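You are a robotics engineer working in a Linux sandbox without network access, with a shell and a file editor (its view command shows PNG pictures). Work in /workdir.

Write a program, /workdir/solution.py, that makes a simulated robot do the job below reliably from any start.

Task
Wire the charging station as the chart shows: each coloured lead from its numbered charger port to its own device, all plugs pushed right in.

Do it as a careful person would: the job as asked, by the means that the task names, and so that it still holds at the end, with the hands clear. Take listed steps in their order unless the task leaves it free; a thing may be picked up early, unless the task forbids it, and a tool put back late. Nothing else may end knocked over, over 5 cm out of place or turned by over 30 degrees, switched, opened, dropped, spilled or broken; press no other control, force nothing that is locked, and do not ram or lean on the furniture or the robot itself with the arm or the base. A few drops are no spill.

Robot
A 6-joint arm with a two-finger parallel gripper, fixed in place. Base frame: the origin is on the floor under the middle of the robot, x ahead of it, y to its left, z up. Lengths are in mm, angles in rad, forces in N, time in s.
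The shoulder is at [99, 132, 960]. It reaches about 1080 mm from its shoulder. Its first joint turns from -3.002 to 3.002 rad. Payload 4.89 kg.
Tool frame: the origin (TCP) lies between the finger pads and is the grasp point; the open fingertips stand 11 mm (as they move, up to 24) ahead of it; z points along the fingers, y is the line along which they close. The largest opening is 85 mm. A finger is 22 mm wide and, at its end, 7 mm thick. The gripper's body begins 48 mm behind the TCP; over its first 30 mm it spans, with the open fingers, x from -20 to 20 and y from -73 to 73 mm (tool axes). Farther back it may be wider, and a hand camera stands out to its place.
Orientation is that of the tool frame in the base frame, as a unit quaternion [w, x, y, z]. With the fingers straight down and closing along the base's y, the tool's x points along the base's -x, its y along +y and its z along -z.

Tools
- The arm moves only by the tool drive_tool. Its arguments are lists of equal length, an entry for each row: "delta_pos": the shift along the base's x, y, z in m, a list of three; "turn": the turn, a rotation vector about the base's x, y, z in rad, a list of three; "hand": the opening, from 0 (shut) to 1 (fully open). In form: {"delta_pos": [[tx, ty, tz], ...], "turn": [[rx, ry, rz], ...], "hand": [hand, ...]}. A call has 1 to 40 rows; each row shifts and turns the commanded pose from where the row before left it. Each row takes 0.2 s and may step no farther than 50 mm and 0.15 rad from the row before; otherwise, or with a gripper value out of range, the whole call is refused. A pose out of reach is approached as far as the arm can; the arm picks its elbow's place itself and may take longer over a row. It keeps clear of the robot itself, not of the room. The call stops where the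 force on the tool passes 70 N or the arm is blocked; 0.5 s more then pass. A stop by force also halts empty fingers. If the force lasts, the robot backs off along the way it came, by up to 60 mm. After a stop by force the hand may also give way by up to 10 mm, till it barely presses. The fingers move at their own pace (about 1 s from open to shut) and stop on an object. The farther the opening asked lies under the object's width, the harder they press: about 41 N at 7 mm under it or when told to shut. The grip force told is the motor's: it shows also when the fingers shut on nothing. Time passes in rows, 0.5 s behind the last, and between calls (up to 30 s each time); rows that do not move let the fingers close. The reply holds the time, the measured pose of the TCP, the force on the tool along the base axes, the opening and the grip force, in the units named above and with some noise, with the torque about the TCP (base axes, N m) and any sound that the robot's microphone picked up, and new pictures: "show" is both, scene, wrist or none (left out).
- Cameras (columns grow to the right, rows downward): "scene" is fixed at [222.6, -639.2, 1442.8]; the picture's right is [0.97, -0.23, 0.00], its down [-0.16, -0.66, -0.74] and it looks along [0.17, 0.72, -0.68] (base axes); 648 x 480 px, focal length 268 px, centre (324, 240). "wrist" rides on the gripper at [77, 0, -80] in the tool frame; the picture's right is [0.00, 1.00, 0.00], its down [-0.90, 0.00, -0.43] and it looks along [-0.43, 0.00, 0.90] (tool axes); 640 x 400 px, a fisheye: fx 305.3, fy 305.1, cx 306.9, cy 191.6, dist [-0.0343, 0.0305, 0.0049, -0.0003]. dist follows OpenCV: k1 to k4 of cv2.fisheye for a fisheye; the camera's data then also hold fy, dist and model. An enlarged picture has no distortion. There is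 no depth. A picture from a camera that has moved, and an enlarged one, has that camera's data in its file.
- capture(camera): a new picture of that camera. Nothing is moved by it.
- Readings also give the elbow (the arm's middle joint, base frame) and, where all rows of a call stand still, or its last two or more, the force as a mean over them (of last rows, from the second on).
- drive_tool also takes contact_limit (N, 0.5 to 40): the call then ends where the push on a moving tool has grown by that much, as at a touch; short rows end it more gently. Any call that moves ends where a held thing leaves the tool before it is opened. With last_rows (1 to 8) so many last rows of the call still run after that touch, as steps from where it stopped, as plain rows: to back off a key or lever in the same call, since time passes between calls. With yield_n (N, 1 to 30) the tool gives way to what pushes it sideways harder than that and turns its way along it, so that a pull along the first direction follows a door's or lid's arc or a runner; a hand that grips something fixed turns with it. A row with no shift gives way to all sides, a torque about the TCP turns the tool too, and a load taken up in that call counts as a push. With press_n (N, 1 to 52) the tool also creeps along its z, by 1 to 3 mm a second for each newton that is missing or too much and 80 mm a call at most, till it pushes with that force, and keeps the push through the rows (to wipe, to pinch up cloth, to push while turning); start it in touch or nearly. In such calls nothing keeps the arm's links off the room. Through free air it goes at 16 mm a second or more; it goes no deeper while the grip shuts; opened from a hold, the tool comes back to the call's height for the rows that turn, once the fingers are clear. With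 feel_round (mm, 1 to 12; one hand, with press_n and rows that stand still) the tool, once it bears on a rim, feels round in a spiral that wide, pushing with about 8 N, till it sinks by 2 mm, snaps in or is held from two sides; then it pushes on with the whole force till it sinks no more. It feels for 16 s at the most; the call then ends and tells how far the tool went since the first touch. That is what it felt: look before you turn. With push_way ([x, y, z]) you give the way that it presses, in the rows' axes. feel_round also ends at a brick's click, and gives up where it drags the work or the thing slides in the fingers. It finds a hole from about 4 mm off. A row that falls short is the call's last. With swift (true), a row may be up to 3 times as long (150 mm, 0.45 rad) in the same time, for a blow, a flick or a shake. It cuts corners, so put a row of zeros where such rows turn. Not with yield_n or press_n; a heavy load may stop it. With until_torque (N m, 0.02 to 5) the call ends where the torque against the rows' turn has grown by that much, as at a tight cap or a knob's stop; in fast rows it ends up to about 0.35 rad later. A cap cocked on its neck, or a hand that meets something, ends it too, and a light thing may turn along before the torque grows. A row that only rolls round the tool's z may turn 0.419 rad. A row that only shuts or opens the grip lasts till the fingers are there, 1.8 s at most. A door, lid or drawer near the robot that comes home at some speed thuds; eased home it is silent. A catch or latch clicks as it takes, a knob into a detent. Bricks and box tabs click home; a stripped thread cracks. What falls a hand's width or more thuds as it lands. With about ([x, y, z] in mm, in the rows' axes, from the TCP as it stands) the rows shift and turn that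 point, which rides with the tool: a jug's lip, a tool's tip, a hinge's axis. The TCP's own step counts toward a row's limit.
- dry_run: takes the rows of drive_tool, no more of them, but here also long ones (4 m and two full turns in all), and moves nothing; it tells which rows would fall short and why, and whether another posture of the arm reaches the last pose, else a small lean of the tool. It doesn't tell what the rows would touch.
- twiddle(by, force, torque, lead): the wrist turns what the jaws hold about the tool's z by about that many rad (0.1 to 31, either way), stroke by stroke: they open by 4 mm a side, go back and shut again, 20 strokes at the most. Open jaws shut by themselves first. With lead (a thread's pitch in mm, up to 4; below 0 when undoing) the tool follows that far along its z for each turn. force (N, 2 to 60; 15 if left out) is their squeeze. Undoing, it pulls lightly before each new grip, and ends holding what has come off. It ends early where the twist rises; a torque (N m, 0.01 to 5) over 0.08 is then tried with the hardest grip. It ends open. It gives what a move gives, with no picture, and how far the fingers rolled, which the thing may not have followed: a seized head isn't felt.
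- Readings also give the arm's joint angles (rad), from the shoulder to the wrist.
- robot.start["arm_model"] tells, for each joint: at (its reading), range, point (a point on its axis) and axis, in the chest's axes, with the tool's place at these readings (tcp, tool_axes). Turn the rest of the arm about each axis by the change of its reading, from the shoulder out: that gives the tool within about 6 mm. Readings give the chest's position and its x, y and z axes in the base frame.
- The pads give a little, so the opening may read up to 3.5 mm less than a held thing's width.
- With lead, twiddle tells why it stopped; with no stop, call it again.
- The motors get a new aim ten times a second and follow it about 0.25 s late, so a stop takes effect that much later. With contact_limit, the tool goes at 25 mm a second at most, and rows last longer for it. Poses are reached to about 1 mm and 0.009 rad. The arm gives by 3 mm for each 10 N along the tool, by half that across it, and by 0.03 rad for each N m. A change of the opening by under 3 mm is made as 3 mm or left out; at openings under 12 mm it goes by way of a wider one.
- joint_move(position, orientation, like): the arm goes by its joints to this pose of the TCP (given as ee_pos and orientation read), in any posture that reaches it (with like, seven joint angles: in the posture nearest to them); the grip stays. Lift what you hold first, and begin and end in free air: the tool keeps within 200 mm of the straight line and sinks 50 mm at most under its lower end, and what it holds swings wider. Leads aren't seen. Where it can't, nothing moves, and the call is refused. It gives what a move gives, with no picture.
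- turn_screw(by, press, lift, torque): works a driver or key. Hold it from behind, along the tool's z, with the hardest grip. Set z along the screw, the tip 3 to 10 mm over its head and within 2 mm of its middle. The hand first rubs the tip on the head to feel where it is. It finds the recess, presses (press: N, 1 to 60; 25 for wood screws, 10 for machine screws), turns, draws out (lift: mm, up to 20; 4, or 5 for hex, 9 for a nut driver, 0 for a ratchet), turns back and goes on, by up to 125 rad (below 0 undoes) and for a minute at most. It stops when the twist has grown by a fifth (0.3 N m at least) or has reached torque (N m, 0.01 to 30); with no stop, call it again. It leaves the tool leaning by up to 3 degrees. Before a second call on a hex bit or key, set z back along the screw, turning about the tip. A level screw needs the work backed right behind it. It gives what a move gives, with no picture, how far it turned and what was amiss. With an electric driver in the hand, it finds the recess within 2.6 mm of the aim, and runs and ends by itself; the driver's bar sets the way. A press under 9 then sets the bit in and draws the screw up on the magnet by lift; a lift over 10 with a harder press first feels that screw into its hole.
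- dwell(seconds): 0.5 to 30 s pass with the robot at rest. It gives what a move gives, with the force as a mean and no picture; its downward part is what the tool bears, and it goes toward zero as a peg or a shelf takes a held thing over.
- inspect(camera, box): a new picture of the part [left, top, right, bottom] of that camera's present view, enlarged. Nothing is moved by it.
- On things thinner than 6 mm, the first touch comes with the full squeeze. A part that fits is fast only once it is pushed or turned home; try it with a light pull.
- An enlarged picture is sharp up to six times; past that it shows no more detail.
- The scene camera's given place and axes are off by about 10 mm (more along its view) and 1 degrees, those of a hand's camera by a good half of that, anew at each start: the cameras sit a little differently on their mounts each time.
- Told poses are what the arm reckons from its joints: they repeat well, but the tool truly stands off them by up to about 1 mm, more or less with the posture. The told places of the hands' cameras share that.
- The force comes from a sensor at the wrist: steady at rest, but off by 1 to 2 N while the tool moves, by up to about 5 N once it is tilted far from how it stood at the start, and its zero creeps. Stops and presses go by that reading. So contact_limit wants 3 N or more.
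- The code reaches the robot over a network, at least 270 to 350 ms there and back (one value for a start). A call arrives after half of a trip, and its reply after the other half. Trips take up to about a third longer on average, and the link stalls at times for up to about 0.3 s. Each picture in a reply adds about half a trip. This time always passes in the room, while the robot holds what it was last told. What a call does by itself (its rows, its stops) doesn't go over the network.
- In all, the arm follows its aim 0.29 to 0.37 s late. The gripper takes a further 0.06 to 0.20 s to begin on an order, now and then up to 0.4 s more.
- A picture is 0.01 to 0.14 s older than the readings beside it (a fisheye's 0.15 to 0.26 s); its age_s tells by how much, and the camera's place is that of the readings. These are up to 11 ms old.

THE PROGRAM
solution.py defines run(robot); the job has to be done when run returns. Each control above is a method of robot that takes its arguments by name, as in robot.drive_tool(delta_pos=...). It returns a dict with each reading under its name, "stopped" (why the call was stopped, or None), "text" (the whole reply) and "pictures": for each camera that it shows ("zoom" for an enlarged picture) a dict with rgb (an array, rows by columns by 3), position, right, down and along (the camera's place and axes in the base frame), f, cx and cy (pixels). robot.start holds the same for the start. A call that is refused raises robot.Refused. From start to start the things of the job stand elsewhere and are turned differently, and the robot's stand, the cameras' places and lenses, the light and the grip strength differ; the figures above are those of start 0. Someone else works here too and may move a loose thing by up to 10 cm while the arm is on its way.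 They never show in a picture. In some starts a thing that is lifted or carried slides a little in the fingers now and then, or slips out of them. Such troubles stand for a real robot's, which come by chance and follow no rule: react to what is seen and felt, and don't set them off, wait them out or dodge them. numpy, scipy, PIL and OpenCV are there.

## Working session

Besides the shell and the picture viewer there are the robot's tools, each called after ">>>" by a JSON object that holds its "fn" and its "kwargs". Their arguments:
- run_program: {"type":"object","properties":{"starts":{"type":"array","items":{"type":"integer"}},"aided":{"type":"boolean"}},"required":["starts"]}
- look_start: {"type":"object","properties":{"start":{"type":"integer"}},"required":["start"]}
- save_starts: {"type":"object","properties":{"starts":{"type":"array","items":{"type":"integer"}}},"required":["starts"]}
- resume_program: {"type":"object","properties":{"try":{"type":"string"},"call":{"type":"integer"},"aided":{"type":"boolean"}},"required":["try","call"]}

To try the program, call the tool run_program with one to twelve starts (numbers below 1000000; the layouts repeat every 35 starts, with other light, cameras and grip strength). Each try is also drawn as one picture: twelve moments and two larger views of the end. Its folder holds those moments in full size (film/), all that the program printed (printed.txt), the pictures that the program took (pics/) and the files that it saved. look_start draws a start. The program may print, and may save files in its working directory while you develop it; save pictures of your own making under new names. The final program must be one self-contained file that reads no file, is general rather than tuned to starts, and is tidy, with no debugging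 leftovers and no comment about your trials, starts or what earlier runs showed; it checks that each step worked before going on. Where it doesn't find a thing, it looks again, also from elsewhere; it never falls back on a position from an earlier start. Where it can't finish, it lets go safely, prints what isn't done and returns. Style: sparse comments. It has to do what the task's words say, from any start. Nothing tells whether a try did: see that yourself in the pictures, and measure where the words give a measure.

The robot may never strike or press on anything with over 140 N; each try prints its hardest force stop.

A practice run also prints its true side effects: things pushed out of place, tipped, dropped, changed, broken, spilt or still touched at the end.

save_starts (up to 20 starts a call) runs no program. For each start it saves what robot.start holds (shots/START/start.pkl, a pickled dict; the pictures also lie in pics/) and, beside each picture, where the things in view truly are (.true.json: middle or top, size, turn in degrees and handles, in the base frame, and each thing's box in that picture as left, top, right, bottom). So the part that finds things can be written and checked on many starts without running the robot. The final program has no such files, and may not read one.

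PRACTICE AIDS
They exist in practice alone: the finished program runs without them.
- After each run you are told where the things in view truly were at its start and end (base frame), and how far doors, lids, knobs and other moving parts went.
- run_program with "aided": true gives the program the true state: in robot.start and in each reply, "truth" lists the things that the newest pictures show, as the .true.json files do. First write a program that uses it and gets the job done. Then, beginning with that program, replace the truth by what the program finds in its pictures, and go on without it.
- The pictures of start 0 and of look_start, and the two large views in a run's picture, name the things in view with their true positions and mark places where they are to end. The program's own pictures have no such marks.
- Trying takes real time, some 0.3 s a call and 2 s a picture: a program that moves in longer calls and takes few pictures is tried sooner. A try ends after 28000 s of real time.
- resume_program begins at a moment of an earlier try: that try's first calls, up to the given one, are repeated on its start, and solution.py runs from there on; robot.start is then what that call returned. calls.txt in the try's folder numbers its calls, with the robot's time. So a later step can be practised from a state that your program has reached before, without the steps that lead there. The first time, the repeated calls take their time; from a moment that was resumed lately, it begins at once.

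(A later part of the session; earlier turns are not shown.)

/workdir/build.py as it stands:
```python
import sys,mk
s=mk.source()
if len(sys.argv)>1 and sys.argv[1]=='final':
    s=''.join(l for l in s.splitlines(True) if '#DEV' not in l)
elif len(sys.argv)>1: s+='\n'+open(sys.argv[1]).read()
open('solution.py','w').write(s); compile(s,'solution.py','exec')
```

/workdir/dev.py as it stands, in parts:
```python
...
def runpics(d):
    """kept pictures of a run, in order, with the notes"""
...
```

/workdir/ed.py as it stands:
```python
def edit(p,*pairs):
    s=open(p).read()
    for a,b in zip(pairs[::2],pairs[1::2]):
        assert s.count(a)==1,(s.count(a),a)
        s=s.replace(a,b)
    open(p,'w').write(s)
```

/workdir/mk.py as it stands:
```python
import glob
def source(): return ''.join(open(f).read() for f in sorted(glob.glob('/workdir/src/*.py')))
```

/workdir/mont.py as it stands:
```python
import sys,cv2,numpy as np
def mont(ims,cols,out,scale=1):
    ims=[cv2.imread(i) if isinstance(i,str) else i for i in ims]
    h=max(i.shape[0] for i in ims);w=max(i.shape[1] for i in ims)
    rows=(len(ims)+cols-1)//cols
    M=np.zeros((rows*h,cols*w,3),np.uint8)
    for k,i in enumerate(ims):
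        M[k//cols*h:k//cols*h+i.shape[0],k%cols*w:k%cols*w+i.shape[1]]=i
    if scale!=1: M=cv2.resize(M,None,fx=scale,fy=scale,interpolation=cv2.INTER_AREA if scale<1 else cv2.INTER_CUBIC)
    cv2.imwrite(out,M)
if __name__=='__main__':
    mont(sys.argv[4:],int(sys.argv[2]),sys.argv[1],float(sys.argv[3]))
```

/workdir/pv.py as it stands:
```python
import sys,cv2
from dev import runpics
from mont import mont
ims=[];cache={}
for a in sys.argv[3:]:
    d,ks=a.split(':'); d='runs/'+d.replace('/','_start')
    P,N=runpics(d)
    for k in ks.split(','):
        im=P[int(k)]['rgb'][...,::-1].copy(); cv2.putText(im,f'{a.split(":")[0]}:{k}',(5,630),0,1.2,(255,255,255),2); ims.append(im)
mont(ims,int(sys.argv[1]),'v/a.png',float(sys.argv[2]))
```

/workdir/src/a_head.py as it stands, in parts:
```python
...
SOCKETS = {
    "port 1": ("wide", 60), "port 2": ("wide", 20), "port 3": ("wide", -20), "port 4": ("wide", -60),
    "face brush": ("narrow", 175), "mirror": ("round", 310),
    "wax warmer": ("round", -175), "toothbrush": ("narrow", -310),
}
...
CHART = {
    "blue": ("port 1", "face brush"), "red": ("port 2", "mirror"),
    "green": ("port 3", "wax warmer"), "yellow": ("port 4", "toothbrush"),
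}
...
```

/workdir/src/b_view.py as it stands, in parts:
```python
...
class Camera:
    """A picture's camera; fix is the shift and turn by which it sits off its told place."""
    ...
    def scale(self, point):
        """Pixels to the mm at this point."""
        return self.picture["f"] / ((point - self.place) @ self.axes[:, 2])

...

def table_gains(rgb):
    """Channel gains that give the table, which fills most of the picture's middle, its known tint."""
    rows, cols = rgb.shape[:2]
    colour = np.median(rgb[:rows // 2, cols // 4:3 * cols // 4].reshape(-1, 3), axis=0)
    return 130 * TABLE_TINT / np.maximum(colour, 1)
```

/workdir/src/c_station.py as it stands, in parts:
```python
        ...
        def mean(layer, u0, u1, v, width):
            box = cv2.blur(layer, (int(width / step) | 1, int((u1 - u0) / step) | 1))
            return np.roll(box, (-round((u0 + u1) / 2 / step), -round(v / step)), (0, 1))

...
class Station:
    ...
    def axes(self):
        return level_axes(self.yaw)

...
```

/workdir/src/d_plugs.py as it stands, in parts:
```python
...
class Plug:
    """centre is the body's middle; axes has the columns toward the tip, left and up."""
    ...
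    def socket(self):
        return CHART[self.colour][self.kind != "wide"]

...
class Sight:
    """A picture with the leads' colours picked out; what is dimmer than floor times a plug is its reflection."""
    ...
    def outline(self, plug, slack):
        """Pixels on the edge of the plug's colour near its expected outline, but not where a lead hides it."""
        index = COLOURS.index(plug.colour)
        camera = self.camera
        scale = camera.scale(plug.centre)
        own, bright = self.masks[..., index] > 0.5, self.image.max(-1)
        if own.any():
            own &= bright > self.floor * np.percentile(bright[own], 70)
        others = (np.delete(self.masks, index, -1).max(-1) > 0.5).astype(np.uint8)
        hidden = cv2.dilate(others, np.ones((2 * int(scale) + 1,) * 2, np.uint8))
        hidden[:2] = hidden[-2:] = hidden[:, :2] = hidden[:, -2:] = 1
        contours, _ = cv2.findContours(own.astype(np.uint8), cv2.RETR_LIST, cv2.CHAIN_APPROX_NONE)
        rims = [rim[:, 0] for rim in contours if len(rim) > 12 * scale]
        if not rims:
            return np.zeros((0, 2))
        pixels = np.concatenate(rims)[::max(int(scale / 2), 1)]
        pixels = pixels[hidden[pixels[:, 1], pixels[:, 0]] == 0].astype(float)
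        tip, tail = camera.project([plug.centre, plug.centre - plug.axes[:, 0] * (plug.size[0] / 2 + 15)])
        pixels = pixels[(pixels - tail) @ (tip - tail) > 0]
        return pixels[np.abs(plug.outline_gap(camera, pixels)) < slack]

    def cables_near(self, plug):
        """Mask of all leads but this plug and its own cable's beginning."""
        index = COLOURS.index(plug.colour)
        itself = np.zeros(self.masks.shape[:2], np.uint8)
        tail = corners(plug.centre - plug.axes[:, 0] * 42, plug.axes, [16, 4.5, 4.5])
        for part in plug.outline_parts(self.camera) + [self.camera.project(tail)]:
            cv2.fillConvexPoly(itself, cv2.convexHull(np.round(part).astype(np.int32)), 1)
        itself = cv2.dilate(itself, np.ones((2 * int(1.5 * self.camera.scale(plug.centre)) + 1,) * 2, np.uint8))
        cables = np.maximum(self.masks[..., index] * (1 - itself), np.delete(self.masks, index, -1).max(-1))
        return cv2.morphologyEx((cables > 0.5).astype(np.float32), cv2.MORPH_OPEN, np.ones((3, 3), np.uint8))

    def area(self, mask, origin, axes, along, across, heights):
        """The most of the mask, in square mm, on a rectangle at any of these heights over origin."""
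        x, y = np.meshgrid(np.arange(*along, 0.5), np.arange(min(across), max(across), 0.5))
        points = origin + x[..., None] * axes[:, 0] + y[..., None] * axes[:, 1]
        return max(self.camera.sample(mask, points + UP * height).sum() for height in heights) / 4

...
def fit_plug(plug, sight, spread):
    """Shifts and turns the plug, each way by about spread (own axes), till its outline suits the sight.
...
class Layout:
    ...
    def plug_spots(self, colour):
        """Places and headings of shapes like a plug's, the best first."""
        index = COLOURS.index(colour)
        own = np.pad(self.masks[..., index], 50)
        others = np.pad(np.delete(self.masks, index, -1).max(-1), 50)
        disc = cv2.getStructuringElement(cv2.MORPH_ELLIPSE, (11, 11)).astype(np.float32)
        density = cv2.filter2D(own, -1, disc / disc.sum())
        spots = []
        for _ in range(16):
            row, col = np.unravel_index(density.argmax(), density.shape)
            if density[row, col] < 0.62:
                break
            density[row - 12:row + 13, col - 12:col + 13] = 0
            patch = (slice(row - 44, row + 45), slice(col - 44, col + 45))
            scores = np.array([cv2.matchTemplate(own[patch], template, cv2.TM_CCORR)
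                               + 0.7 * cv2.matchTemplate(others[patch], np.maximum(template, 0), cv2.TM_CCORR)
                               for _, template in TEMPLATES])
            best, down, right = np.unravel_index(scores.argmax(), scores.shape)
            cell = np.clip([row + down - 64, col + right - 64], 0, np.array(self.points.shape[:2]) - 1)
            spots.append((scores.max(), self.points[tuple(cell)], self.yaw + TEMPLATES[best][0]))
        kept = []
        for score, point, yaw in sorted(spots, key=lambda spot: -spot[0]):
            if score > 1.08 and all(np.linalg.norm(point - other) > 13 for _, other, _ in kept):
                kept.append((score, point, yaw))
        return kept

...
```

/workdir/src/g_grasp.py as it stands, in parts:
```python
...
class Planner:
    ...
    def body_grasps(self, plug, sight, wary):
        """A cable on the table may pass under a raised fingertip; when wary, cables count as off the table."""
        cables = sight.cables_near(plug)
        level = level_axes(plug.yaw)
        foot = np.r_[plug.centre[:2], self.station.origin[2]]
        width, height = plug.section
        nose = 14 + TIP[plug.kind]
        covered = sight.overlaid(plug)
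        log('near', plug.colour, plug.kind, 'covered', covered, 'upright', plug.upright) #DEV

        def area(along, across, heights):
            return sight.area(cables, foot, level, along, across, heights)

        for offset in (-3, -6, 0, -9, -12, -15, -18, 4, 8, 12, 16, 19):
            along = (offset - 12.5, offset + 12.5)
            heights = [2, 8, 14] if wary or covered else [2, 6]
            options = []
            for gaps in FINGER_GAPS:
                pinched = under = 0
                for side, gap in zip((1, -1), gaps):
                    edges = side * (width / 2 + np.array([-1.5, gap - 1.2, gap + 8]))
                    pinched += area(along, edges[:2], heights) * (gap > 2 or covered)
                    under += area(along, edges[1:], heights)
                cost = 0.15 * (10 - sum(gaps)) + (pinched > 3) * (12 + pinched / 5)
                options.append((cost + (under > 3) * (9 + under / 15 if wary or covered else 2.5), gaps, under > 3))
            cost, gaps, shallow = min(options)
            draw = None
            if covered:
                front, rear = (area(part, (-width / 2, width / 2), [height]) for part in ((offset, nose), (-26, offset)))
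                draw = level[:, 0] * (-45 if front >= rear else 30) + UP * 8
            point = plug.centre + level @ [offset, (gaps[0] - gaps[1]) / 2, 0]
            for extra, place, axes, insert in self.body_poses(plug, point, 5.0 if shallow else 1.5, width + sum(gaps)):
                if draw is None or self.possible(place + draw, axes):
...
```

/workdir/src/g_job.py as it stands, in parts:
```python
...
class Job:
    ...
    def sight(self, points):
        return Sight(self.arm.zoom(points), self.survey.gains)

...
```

>>> {"fn": "run_program", "kwargs": {"starts": [35,37,39,40,44,45,48,49,51,53,54,62]}}

```text
start 35: the program ran to its end; ended at 447 s after 259 calls; force stops 0; side effects: none; picture: runs/017_start35/film.png
truly, at the start (base frame, mm): red lead middle [753.0, 42.0, 743.0]; red wide plug middle [793.0, -101.0, 745.0], turned -141.0 degrees; red round plug middle [886.0, -26.0, 746.0], turned -141.0 degrees; blue lead middle [672.0, -104.0, 743.0]; blue wide plug middle [706.0, -249.0, 745.0], turned -143.0 degrees; blue narrow plug middle [801.0, -176.0, 745.0], turned -143.0 degrees; yellow lead middle [464.0, -283.0, 743.0]; yellow wide plug middle [599.0, -345.0, 745.0], turned -138.0 degrees; yellow narrow plug middle [509.0, -424.0, 745.0], turned -138.0 degrees; green lead middle [660.0, -195.0, 743.0]; green wide plug middle [797.0, -253.0, 745.0], turned -137.0 degrees; green round plug middle [709.0, -335.0, 746.0], turned -137.0 degrees; electric toothbrush middle [679.0, -552.0, 890.0], turned -135.0 degrees
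truly, at the end (base frame, mm): red lead middle [865.0, -63.0, 752.0]; red wide plug middle [845.0, -251.0, 768.0], turned -135.0 degrees; red round plug middle [1051.0, -47.0, 767.0], turned -135.0 degrees; blue lead middle [809.0, -100.0, 752.0]; blue wide plug middle [874.0, -223.0, 768.0], turned -135.0 degrees; blue narrow plug middle [954.0, -141.0, 768.0], turned -135.0 degrees; yellow lead middle [610.0, -309.0, 752.0]; yellow wide plug middle [789.0, -308.0, 768.0], turned -135.0 degrees; yellow narrow plug middle [611.0, -484.0, 768.0], turned -135.0 degrees; green lead middle [707.0, -220.0, 751.0]; green wide plug middle [817.0, -280.0, 768.0], turned -135.0 degrees; green round plug middle [708.0, -389.0, 768.0], turned -135.0 degrees; face brush middle [1022.0, -210.0, 819.0], turned -135.0 degrees
All leads are plugged in.

start 37: the program ran to its end; ended at 448 s after 249 calls; force stops 0; side effects: none; picture: runs/017_start37/film.png
truly, at the start (base frame, mm): red lead middle [832.0, 88.0, 743.0]; red wide plug middle [894.0, -47.0, 745.0], turned -131.0 degrees; red round plug middle [974.0, 43.0, 746.0], turned -131.0 degrees; blue lead middle [720.0, -42.0, 743.0]; blue wide plug middle [767.0, -183.0, 745.0], turned -137.0 degrees; blue narrow plug middle [855.0, -101.0, 745.0], turned -137.0 degrees; yellow lead middle [608.0, -220.0, 743.0]; yellow wide plug middle [718.0, -318.0, 745.0], turned -154.0 degrees; yellow narrow plug middle [610.0, -369.0, 745.0], turned -155.0 degrees; green lead middle [665.0, -98.0, 743.0]; green wide plug middle [806.0, -146.0, 745.0], turned -130.0 degrees; green round plug middle [731.0, -225.0, 746.0], turned -127.0 degrees
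truly, at the end (base frame, mm): red lead middle [862.0, -66.0, 753.0]; red wide plug middle [845.0, -252.0, 768.0], turned -135.0 degrees; red round plug middle [1051.0, -47.0, 768.0], turned -135.0 degrees; blue lead middle [800.0, -118.0, 752.0]; blue wide plug middle [874.0, -223.0, 768.0], turned -135.0 degrees; blue narrow plug middle [954.0, -141.0, 768.0], turned -135.0 degrees; yellow lead middle [610.0, -309.0, 751.0]; yellow wide plug middle [789.0, -308.0, 768.0], turned -135.0 degrees; yellow narrow plug middle [611.0, -484.0, 768.0], turned -135.0 degrees; green lead middle [687.0, -226.0, 753.0]; green wide plug middle [817.0, -280.0, 767.0], turned -135.0 degrees; green round plug middle [708.0, -389.0, 768.0], turned -135.0 degrees; face brush middle [1022.0, -210.0, 819.0], turned -135.0 degrees
All leads are plugged in.

start 39: the program ran to its end; ended at 448 s after 242 calls; force stops 0; side effects: none; picture: runs/017_start39/film.png
truly, at the start (base frame, mm): red lead middle [875.0, 129.0, 743.0]; red wide plug middle [956.0, 4.0, 745.0], turned -123.0 degrees; blue lead middle [747.0, -17.0, 743.0]; blue wide plug middle [817.0, -148.0, 745.0], turned -128.0 degrees; yellow lead middle [491.0, -188.0, 743.0]; yellow wide plug middle [618.0, -264.0, 745.0], turned -145.0 degrees; yellow narrow plug middle [520.0, -332.0, 745.0], turned -145.0 degrees; green lead middle [600.0, -83.0, 743.0]; green wide plug middle [734.0, -147.0, 745.0], turned -139.0 degrees; green round plug middle [644.0, -225.0, 746.0], turned -139.0 degrees; electric toothbrush middle [680.0, -482.0, 890.0], turned -135.0 degrees
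truly, at the end (base frame, mm): red lead middle [864.0, 7.0, 754.0]; red wide plug middle [846.0, -180.0, 768.0], turned -135.0 degrees; red round plug middle [1051.0, 24.0, 768.0], turned -135.0 degrees; blue lead middle [815.0, -21.0, 751.0]; blue wide plug middle [874.0, -152.0, 768.0], turned -135.0 degrees; blue narrow plug middle [954.0, -70.0, 769.0], turned -135.0 degrees; yellow lead middle [613.0, -235.0, 753.0]; yellow wide plug middle [789.0, -237.0, 768.0], turned -135.0 degrees; yellow narrow plug middle [611.0, -413.0, 768.0], turned -135.0 degrees; green lead middle [673.0, -165.0, 751.0]; green wide plug middle [817.0, -209.0, 768.0], turned -135.0 degrees; green round plug middle [708.0, -319.0, 768.0], turned -135.0 degrees; face brush middle [1022.0, -139.0, 819.0], turned -135.0 degrees
All leads are plugged in.

start 40: the program ran to its end; ended at 396 s after 239 calls; force stops 0; side effects: none; picture: runs/017_start40/film.png
truly, at the start (base frame, mm): red lead middle [789.0, 26.0, 743.0]; red wide plug middle [807.0, -122.0, 745.0], turned -149.0 degrees; red round plug middle [910.0, -61.0, 746.0], turned -149.0 degrees; blue lead middle [588.0, -187.0, 743.0]; blue wide plug middle [674.0, -308.0, 745.0], turned -122.0 degrees; blue narrow plug middle [735.0, -205.0, 745.0], turned -124.0 degrees; yellow lead middle [429.0, -369.0, 743.0]; yellow wide plug middle [574.0, -405.0, 745.0], turned -128.0 degrees; yellow narrow plug middle [499.0, -500.0, 745.0], turned -128.0 degrees; green lead middle [525.0, -139.0, 743.0]; green wide plug middle [656.0, -206.0, 745.0], turned -140.0 degrees; green round plug middle [573.0, -277.0, 746.0], turned -135.0 degrees; electric toothbrush middle [538.0, -623.0, 890.0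], turned -135.0 degrees
truly, at the end (base frame, mm): red lead middle [723.0, -134.0, 754.0]; red wide plug middle [704.0, -322.0, 768.0], turned -135.0 degrees; red round plug middle [909.0, -117.0, 768.0], turned -135.0 degrees; blue lead middle [673.0, -163.0, 751.0]; blue wide plug middle [732.0, -294.0, 768.0], turned -135.0 degrees; blue narrow plug middle [813.0, -211.0, 768.0], turned -135.0 degrees; yellow lead middle [468.0, -380.0, 752.0]; yellow wide plug middle [647.0, -379.0, 768.0], turned -135.0 degrees; yellow narrow plug middle [470.0, -554.0, 768.0], turned -135.0 degrees; green lead middle [523.0, -314.0, 753.0]; green wide plug middle [676.0, -350.0, 768.0], turned -135.0 degrees; green round plug middle [566.0, -460.0, 768.0], turned -135.0 degrees; face brush middle [881.0, -280.0, 819.0], turned -135.0 degrees
All leads are plugged in.

start 44: the program ran to its end; ended at 415 s after 237 calls; force stops 0; side effects: none; picture: runs/017_start44/film.png
truly, at the start (base frame, mm): red lead middle [740.0, -114.0, 743.0]; red wide plug middle [852.0, -211.0, 745.0], turned -107.0 degrees; red round plug middle [888.0, -97.0, 746.0], turned -107.0 degrees; blue lead middle [642.0, -215.0, 743.0]; blue wide plug middle [713.0, -346.0, 745.0], turned -132.0 degrees; blue narrow plug middle [784.0, -250.0, 745.0], turned -127.0 degrees; yellow lead middle [514.0, -302.0, 743.0]; yellow wide plug middle [612.0, -398.0, 745.0], turned -164.0 degrees; yellow narrow plug middle [505.0, -461.0, 745.0], turned -164.0 degrees; green lead middle [647.0, -274.0, 743.0]; green wide plug middle [783.0, -342.0, 745.0], turned -139.0 degrees; green round plug middle [687.0, -411.0, 746.0], turned -140.0 degrees
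truly, at the end (base frame, mm): red lead middle [863.0, -136.0, 751.0]; red wide plug middle [845.0, -322.0, 768.0], turned -135.0 degrees; red round plug middle [1051.0, -117.0, 768.0], turned -135.0 degrees; blue lead middle [822.0, -155.0, 753.0]; blue wide plug middle [873.0, -294.0, 768.0], turned -135.0 degrees; blue narrow plug middle [954.0, -211.0, 768.0], turned -135.0 degrees; yellow lead middle [613.0, -377.0, 753.0]; yellow wide plug middle [789.0, -379.0, 768.0], turned -135.0 degrees; yellow narrow plug middle [611.0, -555.0, 768.0], turned -135.0 degrees; green lead middle [673.0, -306.0, 751.0]; green wide plug middle [817.0, -350.0, 768.0], turned -135.0 degrees; green round plug middle [708.0, -460.0, 768.0], turned -135.0 degrees; face brush middle [1022.0, -280.0, 819.0], turned -135.0 degrees
All leads are plugged in.

start 45: the program ran to its end; ended at 423 s after 239 calls; force stops 0; side effects: none; picture: runs/017_start45/film.png
truly, at the start (base frame, mm): red lead middle [797.0, 179.0, 742.0]; red wide plug middle [794.0, 31.0, 745.0], turned -157.0 degrees; red round plug middle [905.0, 77.0, 746.0], turned -157.0 degrees; blue lead middle [555.0, -134.0, 743.0]; blue wide plug middle [669.0, -241.0, 745.0], turned -111.0 degrees; blue narrow plug middle [697.0, -113.0, 745.0], turned -107.0 degrees; yellow lead middle [403.0, -316.0, 743.0]; yellow wide plug middle [552.0, -318.0, 745.0], turned -115.0 degrees; yellow narrow plug middle [501.0, -427.0, 745.0], turned -115.0 degrees; green lead middle [554.0, -141.0, 744.0]; green wide plug middle [694.0, -168.0, 745.0], turned -130.0 degrees; green round plug middle [627.0, -282.0, 746.0], turned -130.0 degrees; electric toothbrush middle [644.0, -517.0,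 890.0], turned -135.0 degrees
truly, at the end (base frame, mm): red lead middle [829.0, -28.0, 752.0]; red wide plug middle [810.0, -216.0, 768.0], turned -135.0 degrees; red round plug middle [1015.0, -11.0, 768.0], turned -135.0 degrees; blue lead middle [760.0, -102.0, 753.0]; blue wide plug middle [838.0, -188.0, 768.0], turned -135.0 degrees; blue narrow plug middle [919.0, -105.0, 768.0], turned -135.0 degrees; yellow lead middle [622.0, -256.0, 753.0]; yellow wide plug middle [754.0, -272.0, 768.0], turned -135.0 degrees; yellow narrow plug middle [576.0, -449.0, 768.0], turned -135.0 degrees; green lead middle [681.0, -183.0, 754.0]; green wide plug middle [782.0, -244.0, 768.0], turned -135.0 degrees; green round plug middle [672.0, -354.0, 768.0], turned -135.0 degrees; face brush middle [987.0, -174.0, 819.0], turned -135.0 degrees
All leads are plugged in.

start 48: the program ran to its end; ended at 421 s after 232 calls; force stops 0; side effects: none; picture: runs/017_start48/film.png
truly, at the start (base frame, mm): red lead middle [813.0, 98.0, 743.0]; red wide plug middle [902.0, -22.0, 745.0], turned -120.0 degrees; red round plug middle [961.0, 83.0, 746.0], turned -120.0 degrees; blue lead middle [700.0, 4.0, 743.0]; blue wide plug middle [751.0, -136.0, 745.0], turned -136.0 degrees; blue narrow plug middle [837.0, -52.0, 745.0], turned -136.0 degrees; yellow lead middle [476.0, -289.0, 743.0]; yellow wide plug middle [614.0, -345.0, 745.0], turned -136.0 degrees; yellow narrow plug middle [528.0, -428.0, 745.0], turned -136.0 degrees; green lead middle [584.0, -175.0, 743.0]; green wide plug middle [730.0, -204.0, 745.0], turned -125.0 degrees; green round plug middle [661.0, -302.0, 746.0], turned -125.0 degrees
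truly, at the end (base frame, mm): red lead middle [829.0, -28.0, 754.0]; red wide plug middle [810.0, -216.0, 768.0], turned -135.0 degrees; red round plug middle [1015.0, -11.0, 768.0], turned -135.0 degrees; blue lead middle [779.0, -58.0, 751.0]; blue wide plug middle [838.0, -188.0, 768.0], turned -135.0 degrees; blue narrow plug middle [919.0, -106.0, 768.0], turned -135.0 degrees; yellow lead middle [575.0, -273.0, 753.0]; yellow wide plug middle [754.0, -273.0, 768.0], turned -135.0 degrees; yellow narrow plug middle [576.0, -448.0, 768.0], turned -135.0 degrees; green lead middle [638.0, -200.0, 751.0]; green wide plug middle [782.0, -244.0, 768.0], turned -135.0 degrees; green round plug middle [672.0, -354.0, 768.0], turned -135.0 degrees; face brush middle [987.0, -174.0, 819.0], turned -135.0 degrees
All leads are plugged in.

start 49: the program ran to its end; ended at 422 s after 236 calls; force stops 0; side effects: none; picture: runs/017_start49/film.png
truly, at the start (base frame, mm): red lead middle [671.0, 31.0, 743.0]; red wide plug middle [736.0, -103.0, 745.0], turned -130.0 degrees; red round plug middle [814.0, -12.0, 746.0], turned -130.0 degrees; blue lead middle [665.0, -43.0, 743.0]; blue wide plug middle [730.0, -176.0, 745.0], turned -127.0 degrees; blue narrow plug middle [807.0, -84.0, 745.0], turned -130.0 degrees; yellow lead middle [402.0, -267.0, 743.0]; yellow wide plug middle [545.0, -308.0, 745.0], turned -130.0 degrees; yellow narrow plug middle [467.0, -400.0, 745.0], turned -130.0 degrees; green lead middle [525.0, -27.0, 743.0]; green wide plug middle [657.0, -67.0, 746.0], turned -140.0 degrees; green round plug middle [577.0, -185.0, 746.0], turned -142.0 degrees
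truly, at the end (base frame, mm): red lead middle [759.0, -28.0, 754.0]; red wide plug middle [739.0, -216.0, 768.0], turned -135.0 degrees; red round plug middle [944.0, -11.0, 768.0], turned -135.0 degrees; blue lead middle [705.0, -61.0, 751.0]; blue wide plug middle [768.0, -188.0, 768.0], turned -135.0 degrees; blue narrow plug middle [848.0, -105.0, 768.0], turned -135.0 degrees; yellow lead middle [504.0, -274.0, 752.0]; yellow wide plug middle [683.0, -272.0, 768.0], turned -135.0 degrees; yellow narrow plug middle [505.0, -449.0, 768.0], turned -135.0 degrees; green lead middle [558.0, -209.0, 753.0]; green wide plug middle [711.0, -244.0, 769.0], turned -135.0 degrees; green round plug middle [602.0, -354.0, 768.0], turned -135.0 degrees; face brush middle [916.0, -174.0, 819.0], turned -135.0 degrees
All leads are plugged in.

start 51: the program ran to its end; ended at 562 s after 319 calls; force stops 0; side effects: none; picture: runs/017_start51/film.png
truly, at the start (base frame, mm): red lead middle [796.0, -12.0, 744.0]; red wide plug middle [872.0, -144.0, 745.0], turned -125.0 degrees; red round plug middle [942.0, -37.0, 746.0], turned -125.0 degrees; blue lead middle [791.0, -18.0, 743.0]; blue wide plug middle [804.0, -165.0, 745.0], turned -146.0 degrees; blue narrow plug middle [927.0, -95.0, 745.0], turned -141.0 degrees; yellow lead middle [588.0, -104.0, 742.0]; yellow wide plug middle [721.0, -171.0, 745.0], turned -141.0 degrees; yellow narrow plug middle [628.0, -246.0, 745.0], turned -140.0 degrees; green lead middle [676.0, -119.0, 743.0]; green wide plug middle [803.0, -202.0, 745.0], turned -148.0 degrees; green round plug middle [698.0, -262.0, 746.0], turned -148.0 degrees; electric toothbrush middle [715.0, -517.0, 890.0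], turned -135.0 degrees
truly, at the end (base frame, mm): red lead middle [907.0, -28.0, 753.0]; red wide plug middle [881.0, -216.0, 768.0], turned -135.0 degrees; red round plug middle [1086.0, -11.0, 768.0], turned -134.0 degrees; blue lead middle [890.0, -30.0, 753.0]; blue wide plug middle [909.0, -188.0, 769.0], turned -135.0 degrees; blue narrow plug middle [990.0, -106.0, 768.0], turned -135.0 degrees; yellow lead middle [647.0, -273.0, 752.0]; yellow wide plug middle [824.0, -273.0, 768.0], turned -135.0 degrees; yellow narrow plug middle [647.0, -448.0, 768.0], turned -135.0 degrees; green lead middle [699.0, -209.0, 753.0]; green wide plug middle [853.0, -244.0, 768.0], turned -135.0 degrees; green round plug middle [743.0, -354.0, 768.0], turned -135.0 degrees; face brush middle [1058.0, -174.0, 819.0], turned -135.0 degrees
All leads are plugged in.

start 53: the program ran to its end; ended at 415 s after 239 calls; force stops 0; side effects: none; picture: runs/017_start53/film.png
truly, at the start (base frame, mm): red lead middle [609.0, -41.0, 743.0]; red wide plug middle [699.0, -160.0, 745.0], turned -121.0 degrees; red round plug middle [756.0, -54.0, 746.0], turned -119.0 degrees; blue lead middle [643.0, -88.0, 743.0]; blue wide plug middle [681.0, -221.0, 745.0], turned -130.0 degrees; blue narrow plug middle [786.0, -153.0, 745.0], turned -138.0 degrees; yellow lead middle [384.0, -330.0, 743.0]; yellow wide plug middle [514.0, -397.0, 745.0], turned -143.0 degrees; yellow narrow plug middle [422.0, -474.0, 745.0], turned -142.0 degrees; green lead middle [474.0, -251.0, 743.0]; green wide plug middle [620.0, -227.0, 745.0], turned -104.0 degrees; green round plug middle [590.0, -343.0, 746.0], turned -104.0 degrees
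truly, at the end (base frame, mm): red lead middle [758.0, -99.0, 754.0]; red wide plug middle [739.0, -287.0, 768.0], turned -135.0 degrees; red round plug middle [944.0, -82.0, 768.0], turned -135.0 degrees; blue lead middle [710.0, -126.0, 751.0]; blue wide plug middle [768.0, -258.0, 768.0], turned -135.0 degrees; blue narrow plug middle [848.0, -176.0, 768.0], turned -135.0 degrees; yellow lead middle [507.0, -341.0, 752.0]; yellow wide plug middle [683.0, -343.0, 768.0], turned -135.0 degrees; yellow narrow plug middle [505.0, -519.0, 768.0], turned -135.0 degrees; green lead middle [557.0, -280.0, 753.0]; green wide plug middle [711.0, -315.0, 768.0], turned -135.0 degrees; green round plug middle [601.0, -425.0, 768.0], turned -135.0 degrees; face brush middle [916.0, -245.0, 819.0], turned -135.0 degrees
All leads are plugged in.

start 54: the program ran to its end; ended at 425 s after 238 calls; force stops 0; side effects: none; picture: runs/017_start54/film.png
truly, at the start (base frame, mm): red lead middle [892.0, 4.0, 743.0]; red wide plug middle [903.0, -145.0, 745.0], turned -152.0 degrees; red round plug middle [1009.0, -88.0, 746.0], turned -152.0 degrees; blue lead middle [718.0, -126.0, 743.0]; blue wide plug middle [749.0, -271.0, 745.0], turned -144.0 degrees; blue narrow plug middle [846.0, -200.0, 745.0], turned -144.0 degrees; yellow lead middle [467.0, -435.0, 743.0]; yellow wide plug middle [606.0, -489.0, 745.0], turned -135.0 degrees; yellow narrow plug middle [520.0, -573.0, 745.0], turned -135.0 degrees; green lead middle [608.0, -313.0, 743.0]; green wide plug middle [750.0, -357.0, 745.0], turned -131.0 degrees; green round plug middle [671.0, -448.0, 746.0], turned -131.0 degrees
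truly, at the end (base frame, mm): red lead middle [829.0, -169.0, 754.0]; red wide plug middle [810.0, -357.0, 768.0], turned -135.0 degrees; red round plug middle [1015.0, -153.0, 768.0], turned -135.0 degrees; blue lead middle [789.0, -189.0, 751.0]; blue wide plug middle [838.0, -329.0, 768.0], turned -135.0 degrees; blue narrow plug middle [919.0, -247.0, 768.0], turned -135.0 degrees; yellow lead middle [578.0, -412.0, 753.0]; yellow wide plug middle [753.0, -414.0, 768.0], turned -135.0 degrees; yellow narrow plug middle [576.0, -590.0, 768.0], turned -135.0 degrees; green lead middle [636.0, -343.0, 752.0]; green wide plug middle [782.0, -386.0, 768.0], turned -135.0 degrees; green round plug middle [672.0, -496.0, 768.0], turned -135.0 degrees; face brush middle [987.0, -316.0, 819.0], turned -135.0 degrees
All leads are plugged in.

start 62: the program ran to its end; ended at 519 s after 288 calls; force stops 0; side effects: none; picture: runs/017_start62/film.png
truly, at the start (base frame, mm): red lead middle [832.0, 120.0, 743.0]; red wide plug middle [871.0, -23.0, 745.0], turned -141.0 degrees; red round plug middle [964.0, 52.0, 746.0], turned -141.0 degrees; blue lead middle [626.0, -44.0, 744.0]; blue wide plug middle [679.0, -193.0, 745.0], turned -111.0 degrees; blue narrow plug middle [722.0, -80.0, 745.0], turned -111.0 degrees; yellow lead middle [453.0, -139.0, 743.0]; yellow wide plug middle [597.0, -167.0, 745.0], turned -121.0 degrees; yellow narrow plug middle [531.0, -267.0, 745.0], turned -123.0 degrees; green lead middle [491.0, -147.0, 743.0]; green wide plug middle [637.0, -137.0, 745.0], turned -112.0 degrees; green round plug middle [599.0, -252.0, 746.0], turned -109.0 degrees
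truly, at the end (base frame, mm): red lead middle [794.0, 8.0, 752.0]; red wide plug middle [775.0, -181.0, 768.0], turned -135.0 degrees; red round plug middle [980.0, 24.0, 768.0], turned -135.0 degrees; blue lead middle [801.0, 1.0, 753.0]; blue wide plug middle [803.0, -152.0, 768.0], turned -135.0 degrees; blue narrow plug middle [883.0, -70.0, 767.0], turned -135.0 degrees; yellow lead middle [539.0, -239.0, 752.0]; yellow wide plug middle [718.0, -237.0, 768.0], turned -135.0 degrees; yellow narrow plug middle [540.0, -413.0, 768.0], turned -135.0 degrees; green lead middle [598.0, -169.0, 753.0]; green wide plug middle [746.0, -209.0, 768.0], turned -135.0 degrees; green round plug middle [637.0, -319.0, 768.0], turned -135.0 degrees; face brush middle [952.0, -139.0, 819.0], turned -135.0 degrees
All leads are plugged in.
```

```bash
cd /workdir; cp -r src src_017; python3 ev.py 017 | cut -c1-220
```

```text
017_start35 8 grasps, 6 plain; order cost 0.0 pics 76
  4 mirror p38: c1.7 insert off-4.7 push(-0.2;0.3,-0.6) check[mirror p41 -0.06 q0.94]
  7 port 2 p56: c0.0 insert off-3. push(-1.1;0.4,-0.2) check[mirror p65 0.65 q0.95] check[mirror p66 0.82 q0.86] check[port 1 p69 -0.09 q0.97] check[mirror p74 0.25 q0.86]
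017_start37 8 grasps, 7 plain; order cost 0.7 pics 68
  7 mirror p56: c1.7 insert off-4.7 push(0.2;-0.5,-0.9) check[mirror p59 0.34 q0.96] check[mirror p60 -0.02 q0.86] check[mirror p66 0.33 q0.86]
017_start39 8 grasps, 4 plain; order cost 0.0 pics 68
  1 face brush p20: c0.0 insert off-3. push(6.5;0.6,-0.1) feel(0.1;-0.2,1.)
  4 port 3 p39: c0.0 insert off-3. push(0.1;-0.1,-0.1) check[port 3 p42 -0.08 q0.96]
  5 port 4 p45: c0.3 insert off-4.8 push(0.1;-0.2,0.1) check[port 4 p48 0.08 q0.97]
  7 toothbrush p57: c0.0 insert off-3. push(-0.1;-0.2,0.1) check[toothbrush p60 0.07 q0.98] check[port 4 p64 0.09 q0.97] check[toothbrush p68 -0.05 q0.98]
017_start40 8 grasps, 8 plain; order cost 0.3 pics 67
017_start44 8 grasps, 3 plain; order cost 0.2 pics 67
  0 face brush p14: c0.3 insert off-4.8 push(-0.1;0.8,0.1) check[face brush p17 -0.09 q0.98]
  2 port 2 p26: c0.0 insert off-3. push(-0.1;0.3,-0.2) check[port 2 p29 -0.06 q0.96]
  3 mirror p32: c1.9 insert off-4.7 push(-0.1;0.6,-1.2) check[mirror p35 0.0 q0.97]
  4 port 1 p38: c0.0 insert off-3. push(-1.8;0.,-0.3) check[port 1 p41 -0.06 q0.98]
  7 toothbrush p56: c0.0 insert off-3. grip[-0.7, -0.4, 2.8, 0.84] push(-1.5;0.3,-0.3) check[toothbrush p59 -0.01 q0.93] check[port 2 p61 0.25 q0.96] check[mirror p65 0.12 q0.97] check[toothbrush p67 -0.05 q0.93]
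017_start45 8 grasps, 6 plain; order cost 0.0 pics 67
  2 face brush p26: c0.0 insert off-3. push(0.2;0.4,0.3) check[face brush p29 -0.08 q0.98]
  7 port 1 p56: c0.0 insert off-3. push(-0.4;0.2,0.2) check[port 2 p61 0.07 q0.96] check[toothbrush p67 -0.04 q0.98]
017_start48 8 grasps, 7 plain; order cost 0.0 pics 67
  7 port 2 p56: c0.0 insert off-3. push(-1.0;0.2,-0.3) check[port 4 p63 -0.06 q0.97]
017_start49 8 grasps, 6 plain; order cost 1.0 pics 67
  2 wax warmer p26: c0.3 insert off-4.7 grip[0.3, -0.5, 4.2, 0.81] push(-0.5;0.6,0.5)
  5 port 2 p44: c0.0 insert off-3. grip[-0.2, -0.4, 2.7, 0.88] push(-0.6;0.1,-0.)
017_start51 12 grasps, 6 plain; order cost 0.8 pics 89
  1 port 1 p20: c2.9 insert off-3. NOT TAKEN 25.2
  2 port 1 p23: c2.9 insert off-3. NOT TAKEN 25.5
  4 port 4 p32: c0.3 insert off-4.8 push(0.6;0.1,0.1) check[port 4 p35 0.02 q0.97]
  5 port 1 p38: c14.8 drag+draw off-39.
  8 port 3 p54: c10.3 drag+draw off-38.9
  11 port 3 p69: c0.0 insert off-3. push(-0.1;0.1,0.2) check[port 3 p72 -0.01 q0.96] check[port 2 p74 0.42 q0.97] check[port 3 p84 0.12 q0.96] check[port 4 p85 -0.09 q0.97]
017_start53 8 grasps, 8 plain; order cost 0.1 pics 67
017_start54 8 grasps, 7 plain; order cost 0.0 pics 67
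  2 mirror p26: c1.3 insert off-9.7 grip[0.4, -0.2, 2.8, 0.78] push(0.8;-0.3,0.5) check[mirror p29 -0.09 q0.94]
017_start62 8 grasps, 4 plain; order cost 0.6 pics 83
  0 mirror p14: c0.3 insert off-3. grip[-0.2, 0.4, -3.1, 0.81] push(0.2;-0.2,-0.1) check[mirror p17 0.18 q0.94] check[mirror p18 0.1 q0.96]
  1 face brush p21: c0.0 insert off-3. push(6.7;0.6,0.6) feel(0.3;0.1,0.8)
  6 port 3 p52: c0.0 insert off-3. push(-0.3;0.3,0.2) check[port 4 p60 -0.0 q0.0]
  7 port 4 p63: c0.3 insert off-4.8 push(0.1;0.2,0.4) check[port 4 p66 -0.1 q0.97] check[port 2 p68 0.03 q0.95] check[face brush p71 0.95 q0.97] check[face brush p72 0.56 q0.98] check[mirror p73 -0.09 q0.96] check[port 3
```

```bash
cd /workdir && awk '/^PIC 56$/{f=1} f{print} /^PIC 63$/{exit}' runs/017_start62/log.txt | grep -v "^move" | cut -c1-150; grep "CHECK face brush" runs/017_start62/log.txt; python3 pv.py 4 0.5 017/62:59,63,25,71 017/51:20,38,54,69
```

```text
PIC 56
PIC 57
spot blue 1.22 narrow [688.7 584.  745.8] -41 [0.51, 0.68]
spot blue 1.16 narrow [688.1 460.8 745.8] -51 [0.5, 0.65]
spot red 1.32 round [688.7 726.8 746.3] -44 [0.51, 0.54]
spot red 1.29 wide [686.8 419.4 745.8] -50 [0.58, 0.0]
spot green 1.15 round [687.1 382.1 746.3] -36 [0.54, 0.58]
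spot green 1.1 round [691.9 214.7 746.3] -44 [0.0, 0.7]
spot yellow 1.48 wide [544.9 306.1 745.8] -17 [0.73, 0.64]
spot yellow 1.21 narrow [690.8  70.9 745.8] -47 [0.41, 0.67]
LOOSE ['port 4'] ['face brush', 'mirror', 'port 1', 'port 2', 'port 3', 'toothbrush', 'wax warmer']
ORDER (np.float64(0.04358388630435342), 'port 4')
PIC 58
spot yellow 1.5 narrow [545.7 305.4 745.8] -19 [0.58, 0.61]
PIC 59
CHECK toothbrush gap -0.61 [] 0.98
PIC 60
CHECK port 4 gap -0.0 [] 0.0
PIC 61
PIC 62
spot blue 1.17 narrow [691.9 575.3 745.8] -44 [0.52, 0.7]
spot red 1.29 wide [690.5 720.6 745.8] -39 [0.62, 0.62]
spot red 1.13 wide [692.2 413.  745.8] -43 [0.61, 0.5]
spot green 1.11 round [696.8 205.1 746.3] -45 [0.0, 0.65]
spot yellow 1.47 narrow [544.8 307.1 745.8] -15 [0.63, 0.64]
spot yellow 1.14 narrow [690.1  64.4 745.8] -45 [0.0, 0.34]
LOOSE ['port 4'] ['face brush', 'mirror', 'port 1', 'port 2', 'port 3', 'toothbrush', 'wax warmer']
ORDER (np.float64(0.043571333725321126), 'port 4')
PIC 63
CHECK face brush gap -0.4 [] 0.98
CHECK face brush gap 0.95 [] 0.97
CHECK face brush gap 0.56 [] 0.98
CHECK face brush gap 0.46 [] 0.98
```

View /workdir/v/a.png

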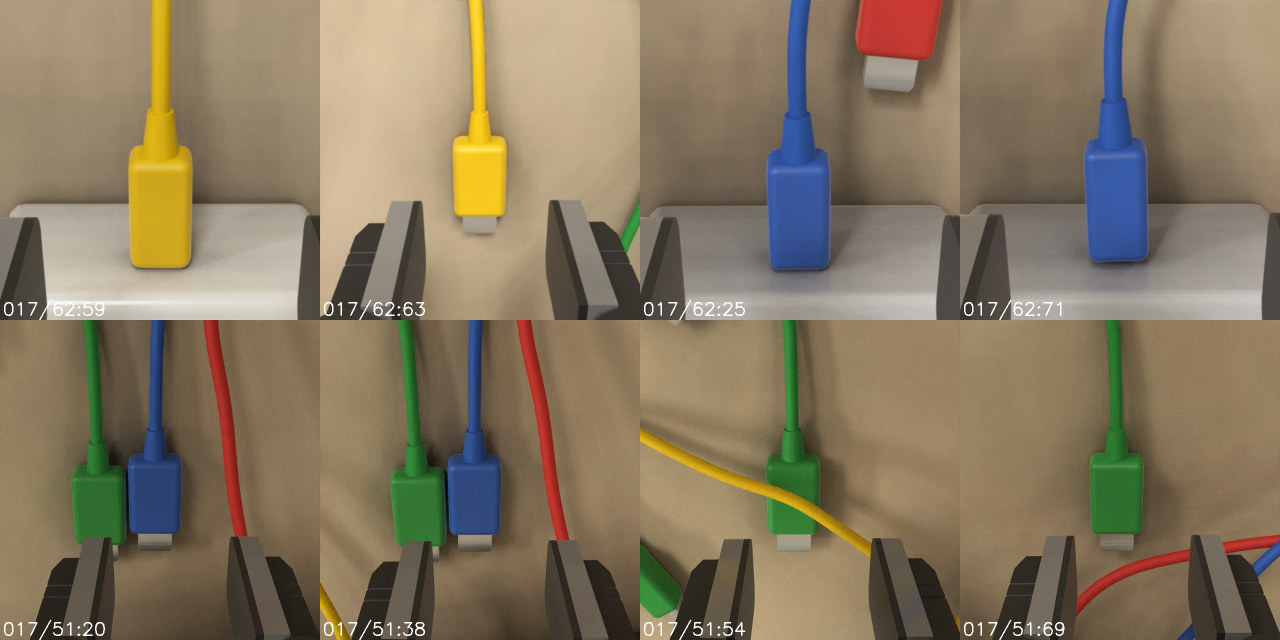

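```bash
cd /workdir && cat > t17.py <<'E'
import mk,sys,glob; exec(mk.source())
from dev import runpics
from mont import mont
P,N=runpics('runs/017_start62'); o=[n for n in N if n['kind']=='over'][0]
ims=[]
for k in (58,63,61):
    s=Sight(Camera(P[k],o['fix']),o['gains']); ims+= [P[k]['rgb'][...,::-1].copy(), np.dstack([(s.masks[...,3]*255).astype(np.uint8)]*3)]
print(o['gains'],P[58]['rgb'][340,320],P[58]['rgb'][400,320],P[58]['rgb'][300,320],P[58]['rgb'][100,100])
mont(ims[:4]+[P[72]['rgb'][...,::-1].copy()],5,'v/a.png',0.45)
E
python3 t17.py
```

```text
[1.0239726 1.015625  0.975    ] [218 176  24] [223 182  30] [236 208  92] [197 176 143]
```

View /workdir/v/a.png

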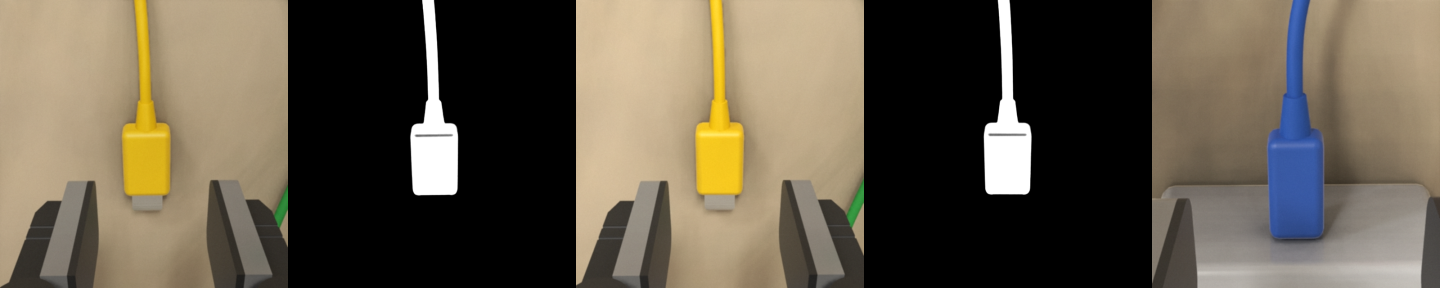

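```bash
cd /workdir && python3 - <<'E'
from ed import edit
edit('src/d_plugs.py',
"""        contours, _ = cv2.findContours(own.astype(np.uint8), cv2.RETR_LIST, cv2.CHAIN_APPROX_NONE)
""","""        own = cv2.morphologyEx(own.astype(np.uint8), cv2.MORPH_CLOSE, disc(1.1 * scale))  # fills highlights
        contours, _ = cv2.findContours(own, cv2.RETR_LIST, cv2.CHAIN_APPROX_NONE)
""",
"hidden = cv2.dilate(others, np.ones((2 * int(scale) + 1,) * 2, np.uint8))","hidden = cv2.dilate(others, disc(1.2 * scale))",
"itself = cv2.dilate(itself, np.ones((2 * int(1.5 * self.camera.scale(plug.centre)) + 1,) * 2, np.uint8))","itself = cv2.dilate(itself, disc(1.7 * self.camera.scale(plug.centre)))",
"""        disc = cv2.getStructuringElement(cv2.MORPH_ELLIPSE, (11, 11)).astype(np.float32)
        density = cv2.filter2D(own, -1, disc / disc.sum())
""","""        density = cv2.filter2D(own, -1, disc(5) / disc(5).sum())
""")
edit('src/b_view.py',"def table_gains(","""def disc(radius):
    return cv2.getStructuringElement(cv2.MORPH_ELLIPSE, (2 * int(radius) + 1,) * 2)


def table_gains(""")
edit('src/g_grasp.py',
"""        cables = sight.cables_near(plug)
""","""        cables = sight.cables_near(plug)
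        bodies = cv2.morphologyEx(cables, cv2.MORPH_OPEN, disc(4.5 * sight.camera.scale(plug.centre)))
""",
"""        def area(along, across, heights):
            return sight.area(cables, foot, level, along, across, heights)
""","""        def area(along, across, heights, mask=cables):
            return sight.area(mask, foot, level, along, across, heights)
""",
"pinched = under = 0","pinched = under = blocked = 0",
"""                    under += area(along, edges[1:], heights)
""","""                    under += area(along, edges[1:], heights)
                    blocked += area(along, edges[1:], [7], bodies)
""",
"+ (pinched > 3) * (12 + pinched / 5)\n","+ (pinched > 3) * (12 + pinched / 5) + (blocked > 8) * 15\n")
E
python3 build.py
for f in runs/01[237]_*/log.txt; do grep -B3 "^near" $f | awk -v f=$f '/^PIC/{p=$2} /^spot/{l=$0} /^near/{n=split(l,a,"["); gsub(/[],]/,"",a[n]); split(a[n],q," "); m=q[1]>q[2]?q[1]:q[2]; if(m<0.78) print f,p,m,$2,$3,$5,$7}'; done | grep -v "013_start27\|013_start13" | cut -c6-
cat > t15.py <<'E'
import mk,sys,glob; exec(mk.source())
from dev import runpics
from multiprocessing import Pool
V=([5,1,0,0,0,.03],[5,1,0,0,.06,.03],[5,1,.5,0,.06,.03])
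def job(d):
    P,N=runpics(d); out=[]; o=None
    for n in N:
        if n['kind']=='over': o=n
        if n['kind']=='check' and n['name']!='mirror':
            st=Station(o['origin'],o['yaw']); st.offsets=o['offsets']; name=n['name']
            colour=next(c for c,p in CHART.items() if name in p); kind=SOCKETS[name][0]
            home=Plug(colour,kind,st.socket(name)-st.axes[:,0]*14,st.axes); r=[]
            s=Sight(Camera(P[n['pic']],o['fix']),o['gains'],.55)
            for v in V:
                pl,q=fit_plug(home,s,v); r.append(((home.centre-pl.centre)@st.axes[:,0],q,np.degrees(np.arcsin(pl.axes[2,0]))))
            if q>.5: out.append(r)
            if d.endswith('62') and name=='face brush': print(np.round(r,2).tolist())
    a=np.array(out); print(d,len(a),a[:,:,0].mean(0).round(2),a[:,:,0].std(0).round(2),a[:,:,1].min(0).round(2),a[:,:,2].std(0).round(1))
Pool(2).map(job,['runs/017_start%d'%k for k in (62,39,44,40,51,53)])
E
time python3 t15.py
```

```text
013_start15/log.txt 50 0.58 yellow wide False True
[[-0.4, 0.98, 0.0], [-0.42, 0.98, -0.45], [0.27, 0.99, -1.94]]
[[0.96, 0.97, 0.0], [1.19, 0.98, 4.26], [1.01, 0.98, 4.78]]
[[0.57, 0.98, 0.0], [0.74, 0.99, 2.96], [0.52, 0.99, 3.63]]
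[[0.46, 0.98, 0.0], [0.59, 0.98, 2.08], [0.41, 0.98, 3.01]]
runs/017_start62 23 [-0.22 -0.22  0.51] [0.43 0.47 0.79] [0.95 0.95 0.97] [0.  1.7 2.8]
runs/017_start40 14 [-0.52 -0.51  0.26] [0.16 0.17 0.62] [0.96 0.96 0.98] [0.  1.3 1.5]
runs/017_start53 14 [-0.52 -0.53  0.24] [0.17 0.16 0.55] [0.96 0.96 0.98] [0.  1.2 1.7]
runs/017_start39 14 [-0.33 -0.33  0.52] [0.34 0.32 0.61] [0.94 0.94 0.97] [0.  1.1 1.4]
runs/017_start44 14 [-0.21 -0.17  0.57] [0.29 0.26 0.48] [0.96 0.96 0.98] [0.  0.9 1.3]
runs/017_start51 22 [-0.39 -0.38  0.69] [0.39 0.38 0.74] [0.95 0.95 0.97] [0.  1.  1.8]
real	0m43.662s
user	1m23.271s
sys	0m0.353s
```

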